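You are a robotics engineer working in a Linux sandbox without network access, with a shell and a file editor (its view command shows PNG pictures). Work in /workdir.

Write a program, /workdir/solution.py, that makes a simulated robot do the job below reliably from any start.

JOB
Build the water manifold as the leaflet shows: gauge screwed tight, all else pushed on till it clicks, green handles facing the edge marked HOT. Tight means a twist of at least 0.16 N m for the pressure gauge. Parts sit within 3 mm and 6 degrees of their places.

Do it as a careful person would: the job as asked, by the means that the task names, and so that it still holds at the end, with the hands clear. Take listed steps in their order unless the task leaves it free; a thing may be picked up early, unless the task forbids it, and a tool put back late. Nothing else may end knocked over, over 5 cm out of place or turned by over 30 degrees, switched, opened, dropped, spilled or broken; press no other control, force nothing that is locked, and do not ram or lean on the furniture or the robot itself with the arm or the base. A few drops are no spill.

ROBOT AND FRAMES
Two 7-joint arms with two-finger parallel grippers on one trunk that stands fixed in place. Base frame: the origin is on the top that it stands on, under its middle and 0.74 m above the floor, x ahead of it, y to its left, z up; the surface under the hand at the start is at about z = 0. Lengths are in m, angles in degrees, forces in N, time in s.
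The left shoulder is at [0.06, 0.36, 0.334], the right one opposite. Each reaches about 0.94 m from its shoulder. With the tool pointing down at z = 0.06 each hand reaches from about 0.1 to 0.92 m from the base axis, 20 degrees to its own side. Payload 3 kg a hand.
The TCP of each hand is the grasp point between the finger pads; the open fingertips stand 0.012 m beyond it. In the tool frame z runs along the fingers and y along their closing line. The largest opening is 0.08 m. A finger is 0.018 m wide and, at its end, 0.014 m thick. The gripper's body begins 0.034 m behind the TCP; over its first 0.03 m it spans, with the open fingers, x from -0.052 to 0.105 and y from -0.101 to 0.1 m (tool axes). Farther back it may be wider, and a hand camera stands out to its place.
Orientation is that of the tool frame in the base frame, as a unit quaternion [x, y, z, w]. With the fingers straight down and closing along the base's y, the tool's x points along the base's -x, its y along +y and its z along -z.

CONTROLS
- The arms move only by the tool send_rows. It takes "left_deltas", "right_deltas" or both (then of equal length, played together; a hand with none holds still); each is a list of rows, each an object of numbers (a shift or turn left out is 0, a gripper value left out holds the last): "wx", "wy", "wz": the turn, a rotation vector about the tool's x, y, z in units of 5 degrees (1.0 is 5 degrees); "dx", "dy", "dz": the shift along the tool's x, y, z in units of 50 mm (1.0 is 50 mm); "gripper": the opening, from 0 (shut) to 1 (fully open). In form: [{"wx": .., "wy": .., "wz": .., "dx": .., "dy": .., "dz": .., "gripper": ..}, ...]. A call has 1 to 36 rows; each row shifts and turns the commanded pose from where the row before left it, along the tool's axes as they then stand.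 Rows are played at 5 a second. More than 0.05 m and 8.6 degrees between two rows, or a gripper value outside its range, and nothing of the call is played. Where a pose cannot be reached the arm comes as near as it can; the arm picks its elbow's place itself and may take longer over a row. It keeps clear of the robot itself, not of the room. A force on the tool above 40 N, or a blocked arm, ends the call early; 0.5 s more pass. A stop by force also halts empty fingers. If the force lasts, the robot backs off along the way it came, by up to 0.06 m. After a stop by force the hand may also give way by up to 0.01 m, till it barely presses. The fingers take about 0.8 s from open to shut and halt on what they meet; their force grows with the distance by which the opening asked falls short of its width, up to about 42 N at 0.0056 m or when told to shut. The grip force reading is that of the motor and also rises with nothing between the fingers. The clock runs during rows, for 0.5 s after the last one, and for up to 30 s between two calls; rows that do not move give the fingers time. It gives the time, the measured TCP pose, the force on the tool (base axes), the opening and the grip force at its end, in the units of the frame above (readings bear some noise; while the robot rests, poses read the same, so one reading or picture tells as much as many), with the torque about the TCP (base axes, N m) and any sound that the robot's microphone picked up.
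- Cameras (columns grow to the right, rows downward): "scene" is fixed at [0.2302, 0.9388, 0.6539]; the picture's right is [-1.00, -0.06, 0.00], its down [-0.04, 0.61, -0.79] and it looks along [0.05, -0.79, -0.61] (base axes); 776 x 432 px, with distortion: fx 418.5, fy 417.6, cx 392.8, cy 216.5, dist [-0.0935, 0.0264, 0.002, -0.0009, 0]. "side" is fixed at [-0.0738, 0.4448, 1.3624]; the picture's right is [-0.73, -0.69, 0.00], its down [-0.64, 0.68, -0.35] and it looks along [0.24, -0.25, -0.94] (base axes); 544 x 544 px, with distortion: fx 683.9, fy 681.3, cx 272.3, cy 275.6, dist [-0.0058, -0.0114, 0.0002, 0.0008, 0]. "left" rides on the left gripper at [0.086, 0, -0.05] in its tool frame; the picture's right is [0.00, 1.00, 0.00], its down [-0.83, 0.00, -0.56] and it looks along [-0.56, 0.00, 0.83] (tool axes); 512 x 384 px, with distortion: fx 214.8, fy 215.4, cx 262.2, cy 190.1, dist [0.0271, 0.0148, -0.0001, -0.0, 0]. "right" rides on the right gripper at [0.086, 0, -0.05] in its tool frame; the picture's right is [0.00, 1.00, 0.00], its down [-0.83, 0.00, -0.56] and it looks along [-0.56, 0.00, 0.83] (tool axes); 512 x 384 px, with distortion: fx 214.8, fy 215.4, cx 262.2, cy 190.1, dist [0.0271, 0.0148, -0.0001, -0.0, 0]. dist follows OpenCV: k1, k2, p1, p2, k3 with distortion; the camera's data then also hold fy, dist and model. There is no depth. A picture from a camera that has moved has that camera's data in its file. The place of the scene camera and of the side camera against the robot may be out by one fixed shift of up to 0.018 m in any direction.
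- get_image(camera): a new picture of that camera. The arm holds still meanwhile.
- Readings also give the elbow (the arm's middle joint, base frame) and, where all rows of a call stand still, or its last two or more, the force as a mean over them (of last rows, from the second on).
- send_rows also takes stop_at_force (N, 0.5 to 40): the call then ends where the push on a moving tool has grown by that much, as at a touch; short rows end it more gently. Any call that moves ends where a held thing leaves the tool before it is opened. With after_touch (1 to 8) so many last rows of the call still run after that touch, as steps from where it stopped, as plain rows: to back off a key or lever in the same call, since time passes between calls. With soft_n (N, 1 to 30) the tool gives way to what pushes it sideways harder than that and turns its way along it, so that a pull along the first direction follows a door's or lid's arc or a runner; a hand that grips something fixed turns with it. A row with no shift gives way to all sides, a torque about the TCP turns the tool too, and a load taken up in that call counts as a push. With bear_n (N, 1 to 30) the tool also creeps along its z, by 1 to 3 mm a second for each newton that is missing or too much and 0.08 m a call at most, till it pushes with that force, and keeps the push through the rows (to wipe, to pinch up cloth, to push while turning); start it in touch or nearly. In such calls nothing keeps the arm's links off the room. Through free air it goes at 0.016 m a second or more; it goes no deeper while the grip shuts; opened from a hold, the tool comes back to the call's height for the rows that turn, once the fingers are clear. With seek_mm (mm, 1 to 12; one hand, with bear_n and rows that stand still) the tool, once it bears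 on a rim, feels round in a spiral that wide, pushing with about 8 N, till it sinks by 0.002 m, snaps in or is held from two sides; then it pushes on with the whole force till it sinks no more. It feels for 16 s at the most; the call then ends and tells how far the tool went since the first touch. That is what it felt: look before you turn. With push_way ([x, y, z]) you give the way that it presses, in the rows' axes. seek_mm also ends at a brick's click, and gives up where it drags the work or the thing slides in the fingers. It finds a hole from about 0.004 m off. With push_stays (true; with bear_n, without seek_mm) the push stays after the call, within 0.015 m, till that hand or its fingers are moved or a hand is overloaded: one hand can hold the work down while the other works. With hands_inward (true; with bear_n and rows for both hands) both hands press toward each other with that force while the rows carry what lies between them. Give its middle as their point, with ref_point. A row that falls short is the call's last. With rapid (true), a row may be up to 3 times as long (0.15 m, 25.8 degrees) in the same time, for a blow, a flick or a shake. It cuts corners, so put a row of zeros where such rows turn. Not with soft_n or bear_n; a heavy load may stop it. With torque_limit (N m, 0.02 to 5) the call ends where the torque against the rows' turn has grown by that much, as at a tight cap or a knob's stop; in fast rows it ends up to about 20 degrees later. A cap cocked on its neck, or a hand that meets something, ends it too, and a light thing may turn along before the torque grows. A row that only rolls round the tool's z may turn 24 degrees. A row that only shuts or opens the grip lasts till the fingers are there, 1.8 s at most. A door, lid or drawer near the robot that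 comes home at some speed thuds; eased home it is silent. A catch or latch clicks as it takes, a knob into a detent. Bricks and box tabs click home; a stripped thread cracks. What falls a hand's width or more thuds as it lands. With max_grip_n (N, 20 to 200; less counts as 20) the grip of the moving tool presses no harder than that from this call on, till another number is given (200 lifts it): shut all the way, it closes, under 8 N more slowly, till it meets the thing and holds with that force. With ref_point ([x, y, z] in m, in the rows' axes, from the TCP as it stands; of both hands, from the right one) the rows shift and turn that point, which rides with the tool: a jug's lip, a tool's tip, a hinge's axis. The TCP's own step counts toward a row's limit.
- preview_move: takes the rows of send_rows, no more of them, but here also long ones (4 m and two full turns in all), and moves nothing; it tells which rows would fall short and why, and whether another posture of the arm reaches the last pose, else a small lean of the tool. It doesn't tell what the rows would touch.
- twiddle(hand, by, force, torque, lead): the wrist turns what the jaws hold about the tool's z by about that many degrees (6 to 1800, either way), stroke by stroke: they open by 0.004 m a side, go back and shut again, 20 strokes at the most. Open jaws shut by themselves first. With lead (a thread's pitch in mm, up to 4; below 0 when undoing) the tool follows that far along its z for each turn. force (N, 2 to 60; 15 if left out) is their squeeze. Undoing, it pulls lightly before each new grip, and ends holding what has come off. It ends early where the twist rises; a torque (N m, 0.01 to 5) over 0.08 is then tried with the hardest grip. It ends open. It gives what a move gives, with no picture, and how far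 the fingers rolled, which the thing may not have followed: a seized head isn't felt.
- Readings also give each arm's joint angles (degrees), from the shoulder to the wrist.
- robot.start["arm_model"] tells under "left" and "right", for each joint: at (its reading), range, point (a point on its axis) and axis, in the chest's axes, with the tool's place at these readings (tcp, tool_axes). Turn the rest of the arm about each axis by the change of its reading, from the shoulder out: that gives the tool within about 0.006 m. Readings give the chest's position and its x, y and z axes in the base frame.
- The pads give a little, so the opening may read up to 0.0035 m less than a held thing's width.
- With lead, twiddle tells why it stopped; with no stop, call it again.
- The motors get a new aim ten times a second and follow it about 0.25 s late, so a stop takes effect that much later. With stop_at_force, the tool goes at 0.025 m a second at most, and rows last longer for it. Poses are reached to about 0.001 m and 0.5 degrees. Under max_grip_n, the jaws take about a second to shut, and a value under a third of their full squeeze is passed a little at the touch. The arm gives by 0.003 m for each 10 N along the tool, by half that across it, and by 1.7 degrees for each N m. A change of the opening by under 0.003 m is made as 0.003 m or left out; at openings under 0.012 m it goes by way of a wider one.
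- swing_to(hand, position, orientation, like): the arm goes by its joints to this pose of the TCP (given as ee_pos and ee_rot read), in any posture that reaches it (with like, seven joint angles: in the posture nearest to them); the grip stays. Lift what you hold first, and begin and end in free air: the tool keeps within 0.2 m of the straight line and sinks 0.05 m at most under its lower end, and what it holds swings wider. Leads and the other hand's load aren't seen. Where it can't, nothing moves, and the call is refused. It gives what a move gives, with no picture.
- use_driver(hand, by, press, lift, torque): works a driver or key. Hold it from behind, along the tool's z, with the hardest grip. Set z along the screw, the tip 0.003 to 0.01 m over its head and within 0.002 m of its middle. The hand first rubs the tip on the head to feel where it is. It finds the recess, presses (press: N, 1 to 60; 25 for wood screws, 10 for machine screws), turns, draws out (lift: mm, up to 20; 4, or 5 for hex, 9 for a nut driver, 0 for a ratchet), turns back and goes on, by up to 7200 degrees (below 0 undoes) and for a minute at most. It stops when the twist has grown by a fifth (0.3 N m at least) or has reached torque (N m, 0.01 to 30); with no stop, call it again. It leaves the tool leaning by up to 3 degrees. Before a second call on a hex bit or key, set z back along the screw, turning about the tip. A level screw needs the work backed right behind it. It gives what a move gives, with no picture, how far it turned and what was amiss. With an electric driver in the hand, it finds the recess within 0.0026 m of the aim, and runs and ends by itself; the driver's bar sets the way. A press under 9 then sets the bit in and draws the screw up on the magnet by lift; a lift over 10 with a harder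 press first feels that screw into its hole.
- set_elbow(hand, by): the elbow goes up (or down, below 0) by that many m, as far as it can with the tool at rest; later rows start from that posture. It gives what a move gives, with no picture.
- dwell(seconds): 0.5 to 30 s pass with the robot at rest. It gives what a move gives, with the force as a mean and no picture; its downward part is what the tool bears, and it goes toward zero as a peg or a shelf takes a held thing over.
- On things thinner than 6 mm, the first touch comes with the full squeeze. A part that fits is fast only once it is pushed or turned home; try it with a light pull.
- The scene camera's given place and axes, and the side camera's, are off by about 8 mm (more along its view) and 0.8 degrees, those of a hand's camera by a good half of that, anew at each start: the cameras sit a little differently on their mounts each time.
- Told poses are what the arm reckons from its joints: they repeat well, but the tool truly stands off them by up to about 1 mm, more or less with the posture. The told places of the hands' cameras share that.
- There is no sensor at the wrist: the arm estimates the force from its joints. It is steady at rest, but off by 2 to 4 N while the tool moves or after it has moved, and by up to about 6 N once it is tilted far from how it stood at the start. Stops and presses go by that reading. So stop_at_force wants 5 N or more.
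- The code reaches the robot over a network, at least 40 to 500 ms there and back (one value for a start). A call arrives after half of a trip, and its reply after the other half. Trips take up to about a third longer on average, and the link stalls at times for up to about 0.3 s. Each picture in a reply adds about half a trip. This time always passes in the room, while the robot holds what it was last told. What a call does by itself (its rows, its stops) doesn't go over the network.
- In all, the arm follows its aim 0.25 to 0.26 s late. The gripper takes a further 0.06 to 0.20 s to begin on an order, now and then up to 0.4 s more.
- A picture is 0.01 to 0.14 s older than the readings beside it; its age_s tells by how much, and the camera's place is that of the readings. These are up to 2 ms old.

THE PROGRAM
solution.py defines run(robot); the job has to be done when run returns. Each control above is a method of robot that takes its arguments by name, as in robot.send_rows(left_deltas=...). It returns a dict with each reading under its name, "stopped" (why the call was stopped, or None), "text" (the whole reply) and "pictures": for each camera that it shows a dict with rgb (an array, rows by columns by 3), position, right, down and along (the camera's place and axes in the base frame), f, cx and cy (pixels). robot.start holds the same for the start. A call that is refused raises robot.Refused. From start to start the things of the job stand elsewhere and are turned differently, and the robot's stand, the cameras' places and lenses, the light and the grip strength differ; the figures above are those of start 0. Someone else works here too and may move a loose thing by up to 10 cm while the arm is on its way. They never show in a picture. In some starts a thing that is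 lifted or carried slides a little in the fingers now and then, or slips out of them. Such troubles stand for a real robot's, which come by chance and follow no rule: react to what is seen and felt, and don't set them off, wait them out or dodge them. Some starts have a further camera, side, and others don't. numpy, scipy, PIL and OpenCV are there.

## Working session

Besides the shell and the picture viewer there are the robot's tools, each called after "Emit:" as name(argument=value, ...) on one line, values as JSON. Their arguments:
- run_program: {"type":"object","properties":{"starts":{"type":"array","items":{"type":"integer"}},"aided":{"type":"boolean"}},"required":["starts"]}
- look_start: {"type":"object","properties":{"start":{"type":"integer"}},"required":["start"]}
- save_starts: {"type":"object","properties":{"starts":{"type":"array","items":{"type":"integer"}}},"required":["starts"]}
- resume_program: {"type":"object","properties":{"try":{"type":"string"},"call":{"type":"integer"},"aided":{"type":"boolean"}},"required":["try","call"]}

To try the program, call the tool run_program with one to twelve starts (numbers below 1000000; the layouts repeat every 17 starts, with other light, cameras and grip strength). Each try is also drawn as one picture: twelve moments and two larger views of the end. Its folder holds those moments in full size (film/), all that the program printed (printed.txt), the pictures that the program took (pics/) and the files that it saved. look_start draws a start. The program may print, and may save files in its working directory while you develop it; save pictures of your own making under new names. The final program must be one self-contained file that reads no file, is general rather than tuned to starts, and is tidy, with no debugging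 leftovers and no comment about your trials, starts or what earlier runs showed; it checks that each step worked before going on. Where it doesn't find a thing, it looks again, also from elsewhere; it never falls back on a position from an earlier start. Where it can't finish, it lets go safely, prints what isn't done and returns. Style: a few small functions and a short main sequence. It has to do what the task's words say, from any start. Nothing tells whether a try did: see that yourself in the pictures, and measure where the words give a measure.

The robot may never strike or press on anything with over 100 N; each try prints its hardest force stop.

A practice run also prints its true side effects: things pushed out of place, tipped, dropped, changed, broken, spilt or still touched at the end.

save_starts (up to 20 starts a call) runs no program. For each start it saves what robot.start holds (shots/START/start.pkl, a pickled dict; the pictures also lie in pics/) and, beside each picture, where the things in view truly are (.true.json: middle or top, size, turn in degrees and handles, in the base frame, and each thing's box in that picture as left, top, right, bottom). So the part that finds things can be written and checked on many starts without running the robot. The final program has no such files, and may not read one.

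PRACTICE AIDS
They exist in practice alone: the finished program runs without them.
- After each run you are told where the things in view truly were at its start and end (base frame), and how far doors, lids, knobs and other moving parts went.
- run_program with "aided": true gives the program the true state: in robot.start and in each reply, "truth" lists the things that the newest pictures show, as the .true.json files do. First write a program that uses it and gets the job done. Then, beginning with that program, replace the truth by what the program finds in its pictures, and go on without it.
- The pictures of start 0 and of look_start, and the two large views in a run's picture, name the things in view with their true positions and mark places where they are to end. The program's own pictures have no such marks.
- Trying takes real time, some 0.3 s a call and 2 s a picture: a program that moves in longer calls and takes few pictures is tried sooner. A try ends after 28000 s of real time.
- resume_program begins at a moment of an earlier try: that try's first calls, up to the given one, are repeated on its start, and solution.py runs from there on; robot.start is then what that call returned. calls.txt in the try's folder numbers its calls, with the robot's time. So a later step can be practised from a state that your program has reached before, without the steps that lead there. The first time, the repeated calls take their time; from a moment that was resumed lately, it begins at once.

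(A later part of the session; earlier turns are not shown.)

View /workdir/v/m1.png

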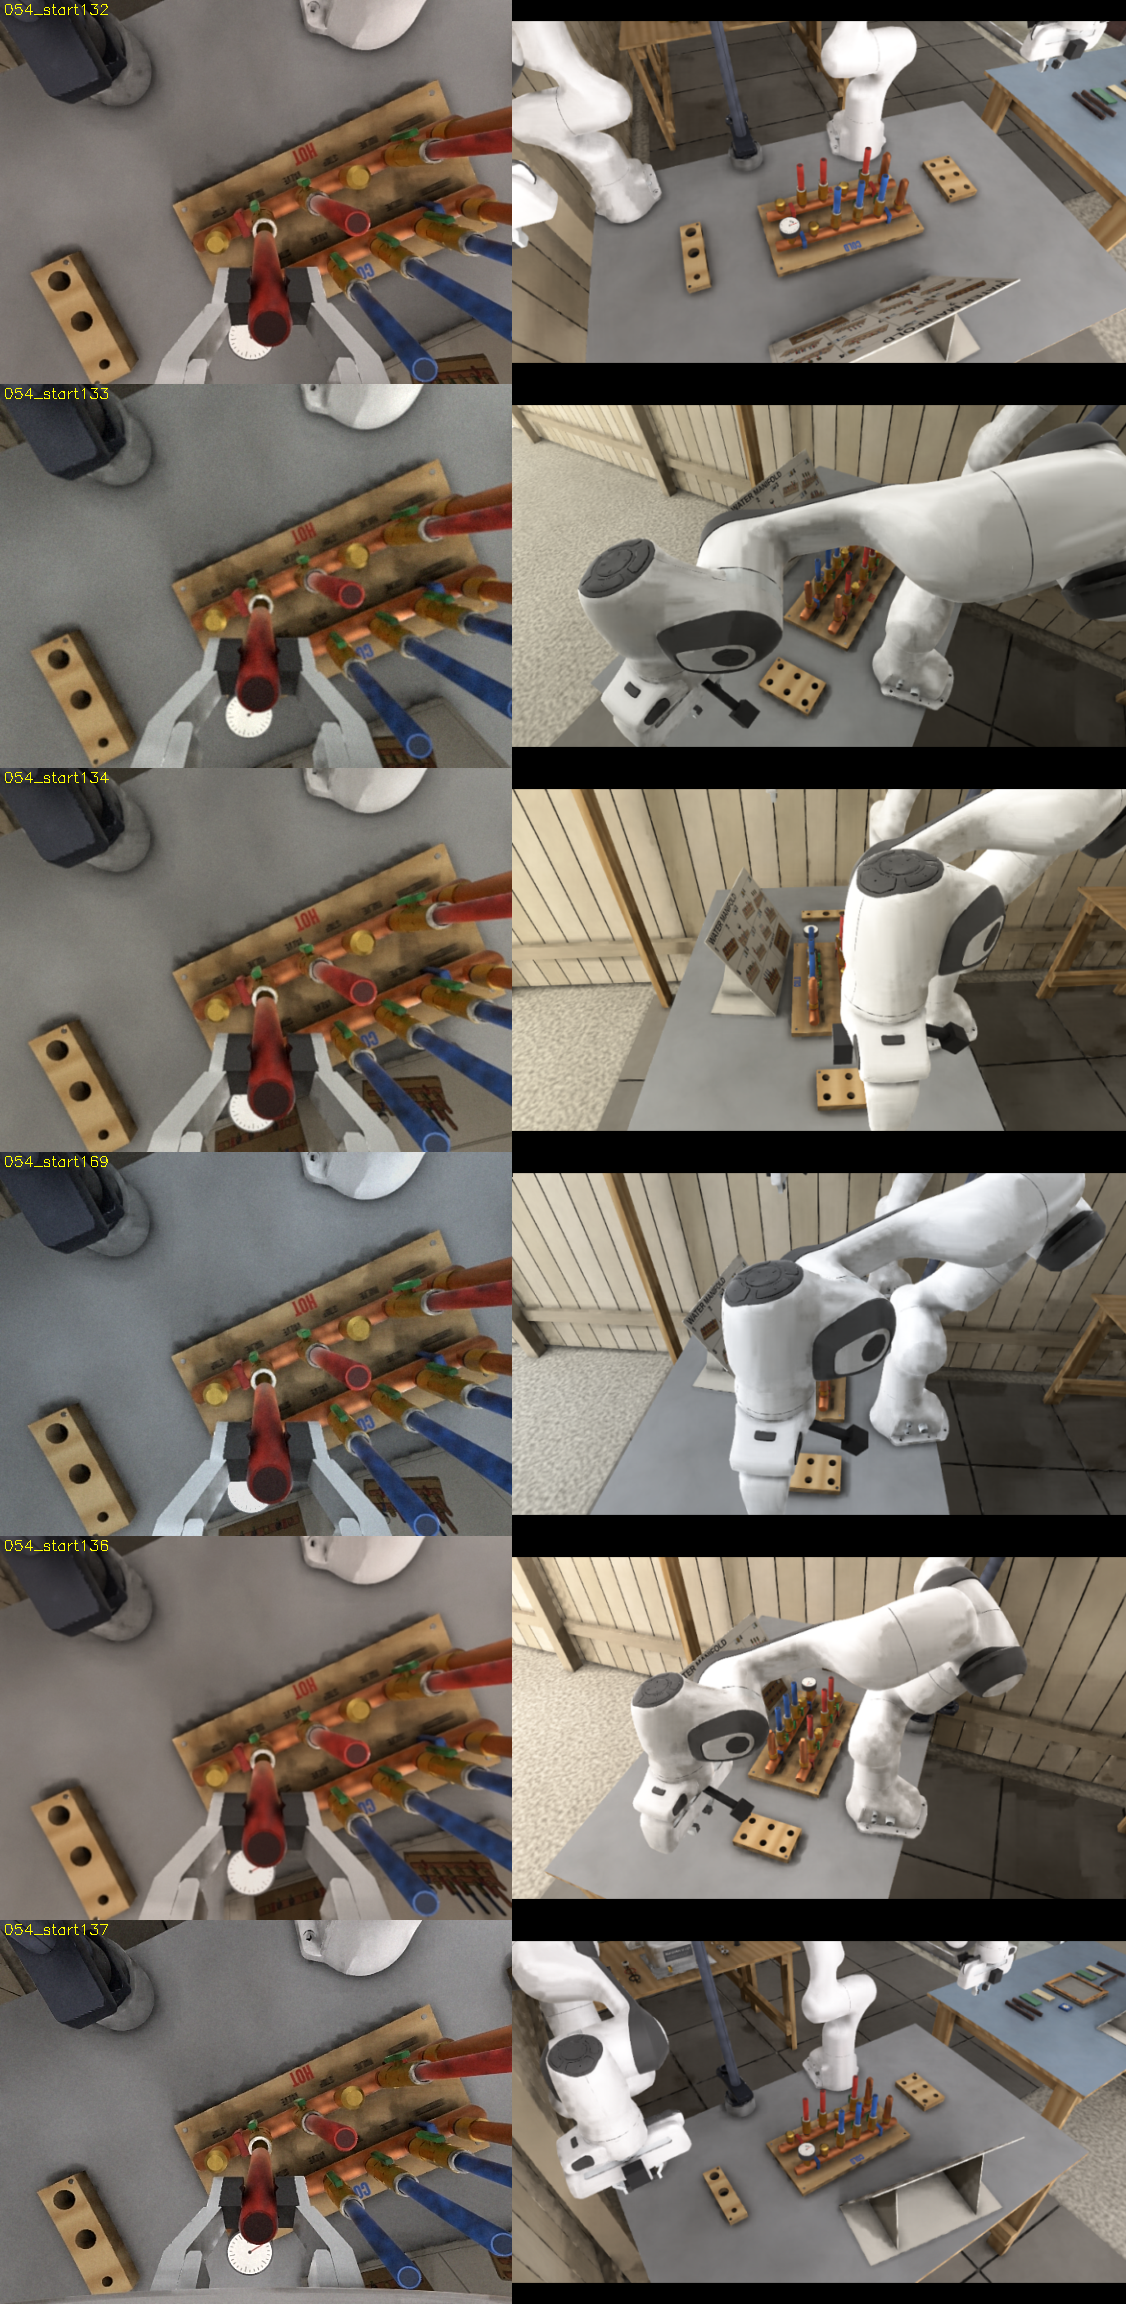

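View /workdir/v/m2.png

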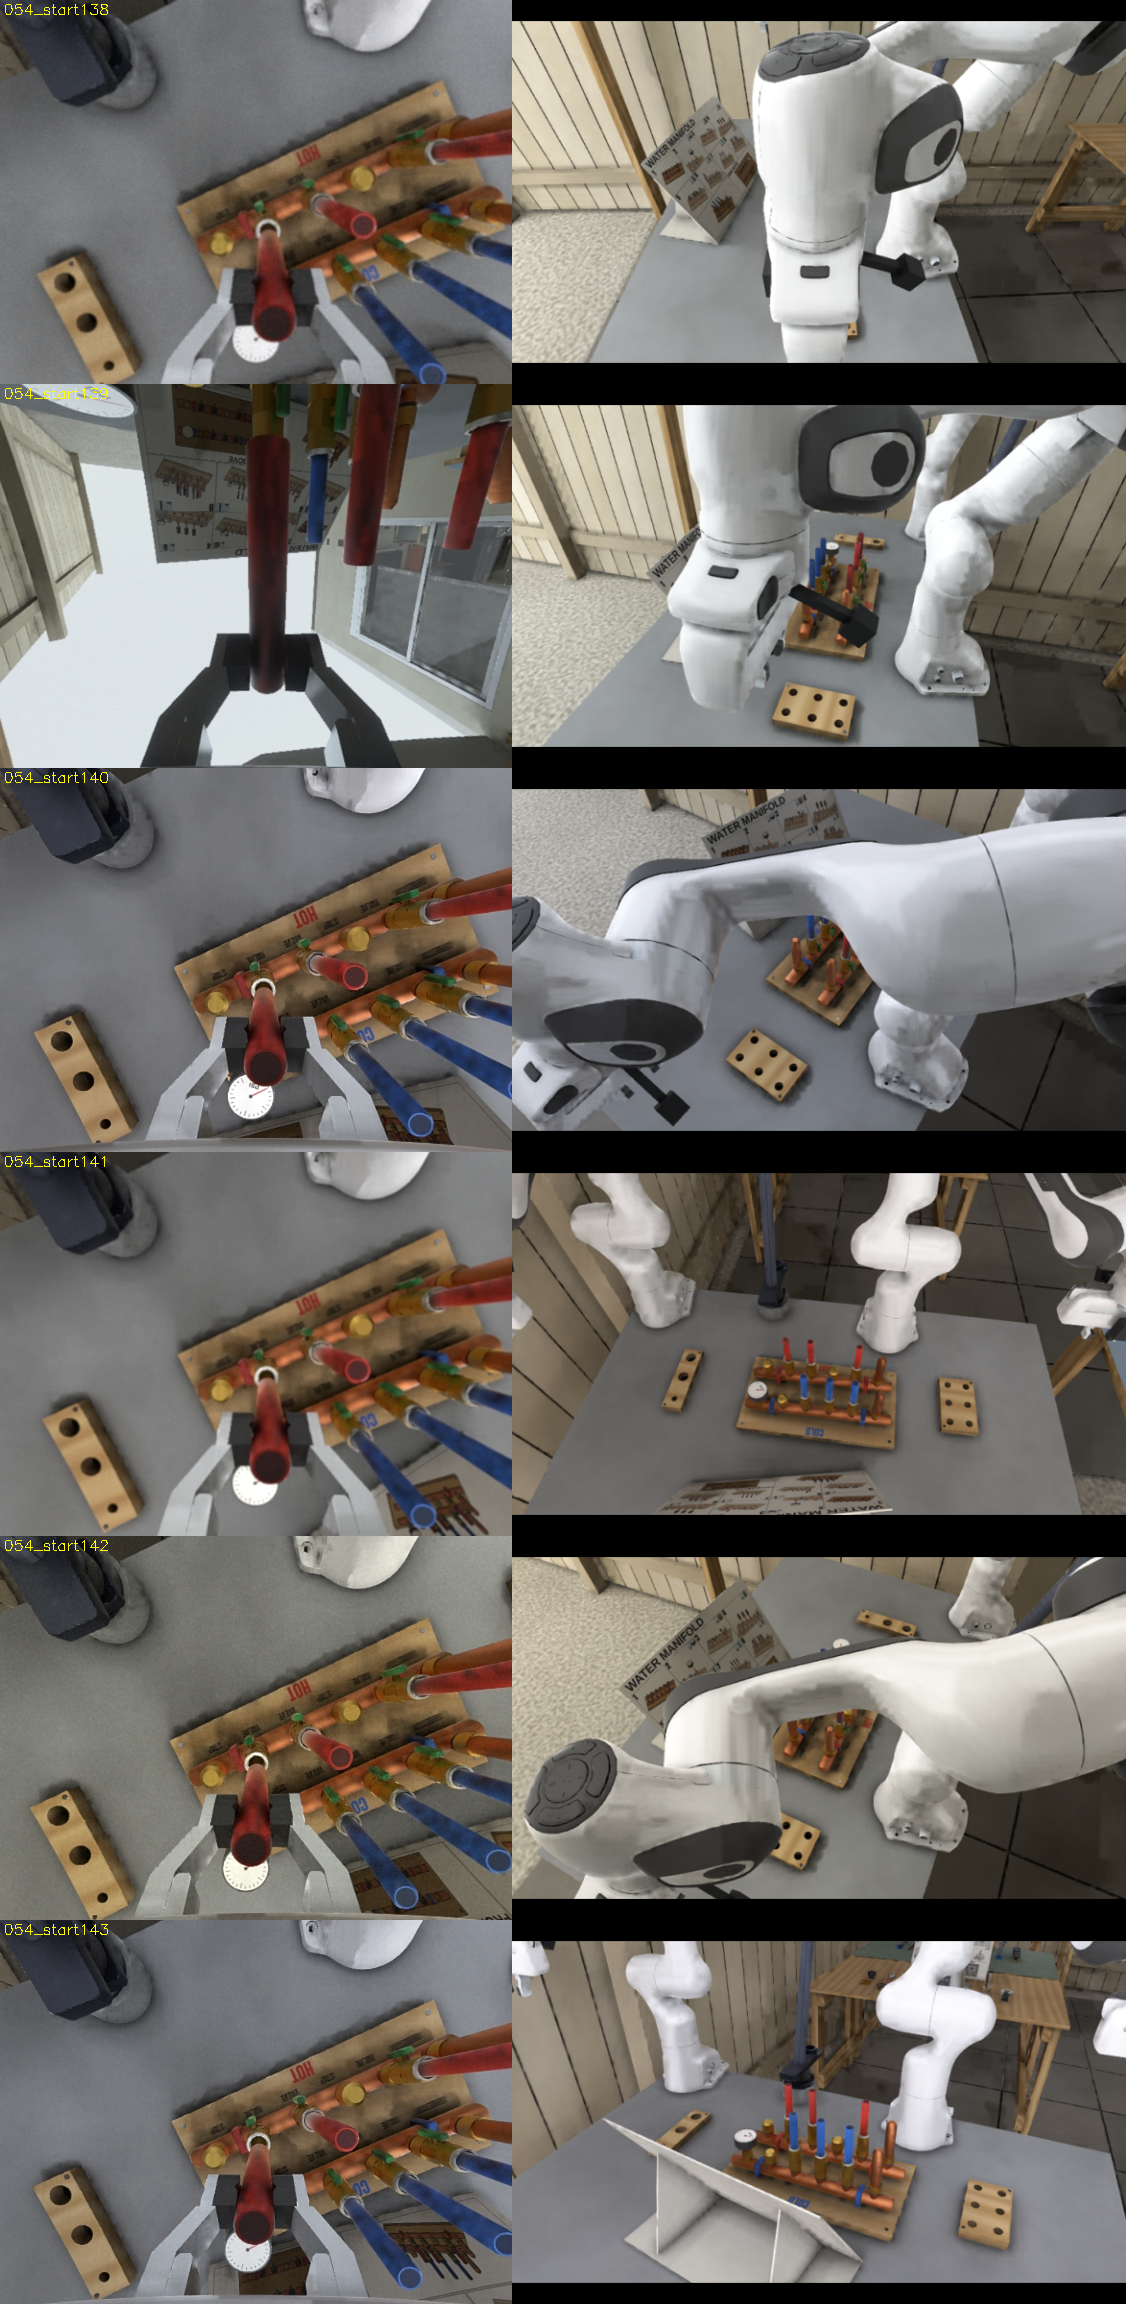

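```bash
cd /workdir && cmp solution.py final_v12.py && cmp solution.py runs/054_start169/solution.py && echo same; grep -nE "#" solution.py | grep -v "^[0-9]*:# -----" | cut -c1-150 | head -60; grep -nE "import|open\(|print\(" solution.py | grep -v in_the_open; grep -nE -i "stop|force" runs/054_start169/calls.txt | head; sed -n 95,135p runs/054_start169/calls.txt | tr '\n' ';'; cat runs/054_start169/printed.txt
```

```text
same
133:# The robot as balls (x, y, z, radius): its foot, and per link in that link's frame.
229:FOOT_ROOM, ARM_ROOM, SELF_ROOM = 0.043, 0.055, 0.025  # what the robot keeps free round itself
373:# The board's frame lies under its middle; its -x points to the edge marked HOT. Ports count from 1.
376:PLATE = (0.11, 0.2, 0.018)  # half sides, and height
377:WORK_AREA = (np.array([0.36, 0.15, 0.0]), (0.34, 0.55))  # middle and half sides
514:    outline: list  # from the foot's middle to the top's: (radius, height, colour of the surface that ends there)
515:    body: tuple  # where it is widest and is held: (radius, from height, to height, colour)
516:    grips: tuple  # heights at which it is taken, the securest first
517:    other_grips: tuple = ()  # heights at which it may also be taken where it lies
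518:    tilts: tuple = (0, 90, 180)  # in which it can rest
519:    stands_at: float = 0.0  # the height of its foot in its rack
684:        grey = (kind is GAUGE) & (axes[:, 2, 2:] < 0.9) & (colour != BRASS)  # fallen over, it is as grey as the table
800:GENTLE = 12  # N: moves near things end at this force
801:SIGHT_LINE = unit(np.array([-0.4, 0.0, 0.92]))  # in tool axes: the middle of what the fingers leave free to see
803:LOW_AIR = Box(np.zeros(3), np.eye(3), (3, 3, 0.05))  # not travelled through, as things get moved about in it
809:        self.mount_error, self.casts = np.zeros(6), []  # of its camera
810:        self.board = None  # the board's frame, as this arm measures it
811:        self.load = None  # the part in the fingers, with its frame in the tool's
812:        self.refused = np.zeros((0, 7))  # postures that it could not get to
823:        self.aim = self.tool  # the commanded frame, from which rows count
1019:    part: Part = None  # what has been put on
1020:    fast: bool = False  # it has clicked, or is tight
1046:LEANING = (30, 47, 65, 80, 100, 115, 155)  # tilts at which a part may rest on other things
1048:SURE, LIKELY, ABSENT = 0.29, 0.2, 0.12  # likenesses
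1049:UNSEEN = (Box(np.array([0.62, 0.15, 0.0]), np.eye(3), (0.32, 0.45, 0.27)),  # kept clear of till the table is surveyed
1062:        self.tried = []  # tool frames that have not led to the goal
1063:        self.lost_at = None  # where a part was last known to be
1064:        self.searched = False  # whether all that is missing has been searched for
1065:        self.asides = itertools.cycle(np.array([(0, 0, 0), (0.03, 0.04, 0), (-0.03, -0.04, 0)]))  # to vary the views
1225:            doubt = 0.1 * (rough.kind is GAUGE and not self.searched)  # other things can look much like a gauge
1430:    overhang = 0.42 if top < floor + 0.035 else 0.05  # a tall part would tip if it were pushed at its top
1431:    sway = 12 if load.kind is ARRESTOR else 6  # a slanting load may swing in the fingers, the more so if heavy
1484:PUSH = 31  # N: what a push fit is pressed with
1485:TIGHT, THREAD_LEAD = 0.28, 1.4  # N m, and mm a turn
1486:HANDLE_SLACK = (2, 2.5, 3, 3.5)  # degrees, after each try
1515:        arm.load.frame[1, 3] = 0  # the fingers centre it
1688:    else:  # it may roll, and is searched for
2:import copy
3:import itertools
4:from contextlib import suppress
5:from dataclasses import dataclass
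6:from functools import partial
8:import cv2
9:import numpy as np
10:from numpy.linalg import inv as inverse, norm
11:from scipy import ndimage
12:from scipy.optimize import least_squares
13:from scipy.spatial.transform import Rotation as Rot
1794:            print("Setback:", trouble)
1810:    print("Not done:", ", ".join(str(place) for place in bench.places if not place.done) or "nothing")
95 274.6 s send_rows;96 276.0 s send_rows;97 277.3 s send_rows;98 278.3 s send_rows;99 279.1 s send_rows;100 280.6 s send_rows;101 283.1 s send_rows;102 286.8 s send_rows;103 288.8 s swing_to;104 290.7 s swing_to;105 292.7 s swing_to;106 292.8 s get_image;107 293.9 s send_rows;108 297.3 s send_rows;109 298.3 s send_rows;110 301.8 s send_rows;111 303.5 s swing_to;112 304.8 s swing_to;113 305.9 s swing_to;114 307.4 s swing_to;115 308.9 s swing_to;116 310.2 s swing_to;117 311.6 s swing_to;118 312.8 s swing_to;119 313.8 s swing_to;120 314.9 s swing_to;121 315.0 s get_image;122 316.8 s send_rows;123 318.1 s send_rows;124 319.3 s send_rows;125 320.3 s send_rows;126 321.8 s send_rows;127 323.2 s send_rows;128 324.2 s send_rows;129 325.1 s send_rows;130 326.6 s send_rows;131 329.2 s send_rows;132 360.2 s send_rows;133 361.3 s swing_to;134 362.9 s swing_to;135 365.2 s swing_to;Setback: the left hand met something
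Setback: the red stub does not go into its rack
Setback: the valve slipped out of the right hand
Not done: nothing
```

View /workdir/runs/054_start169/film.png

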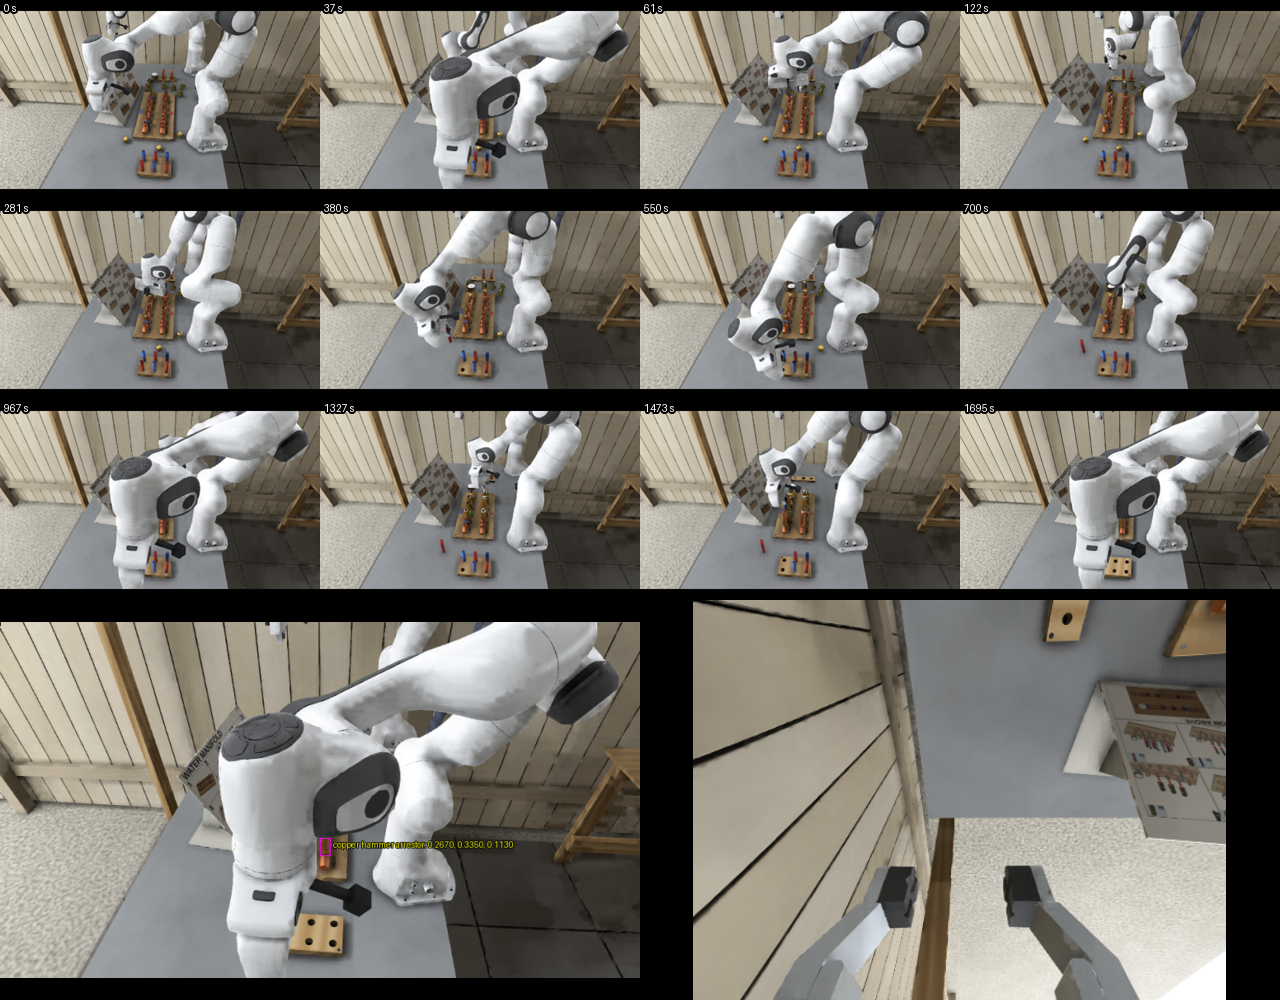

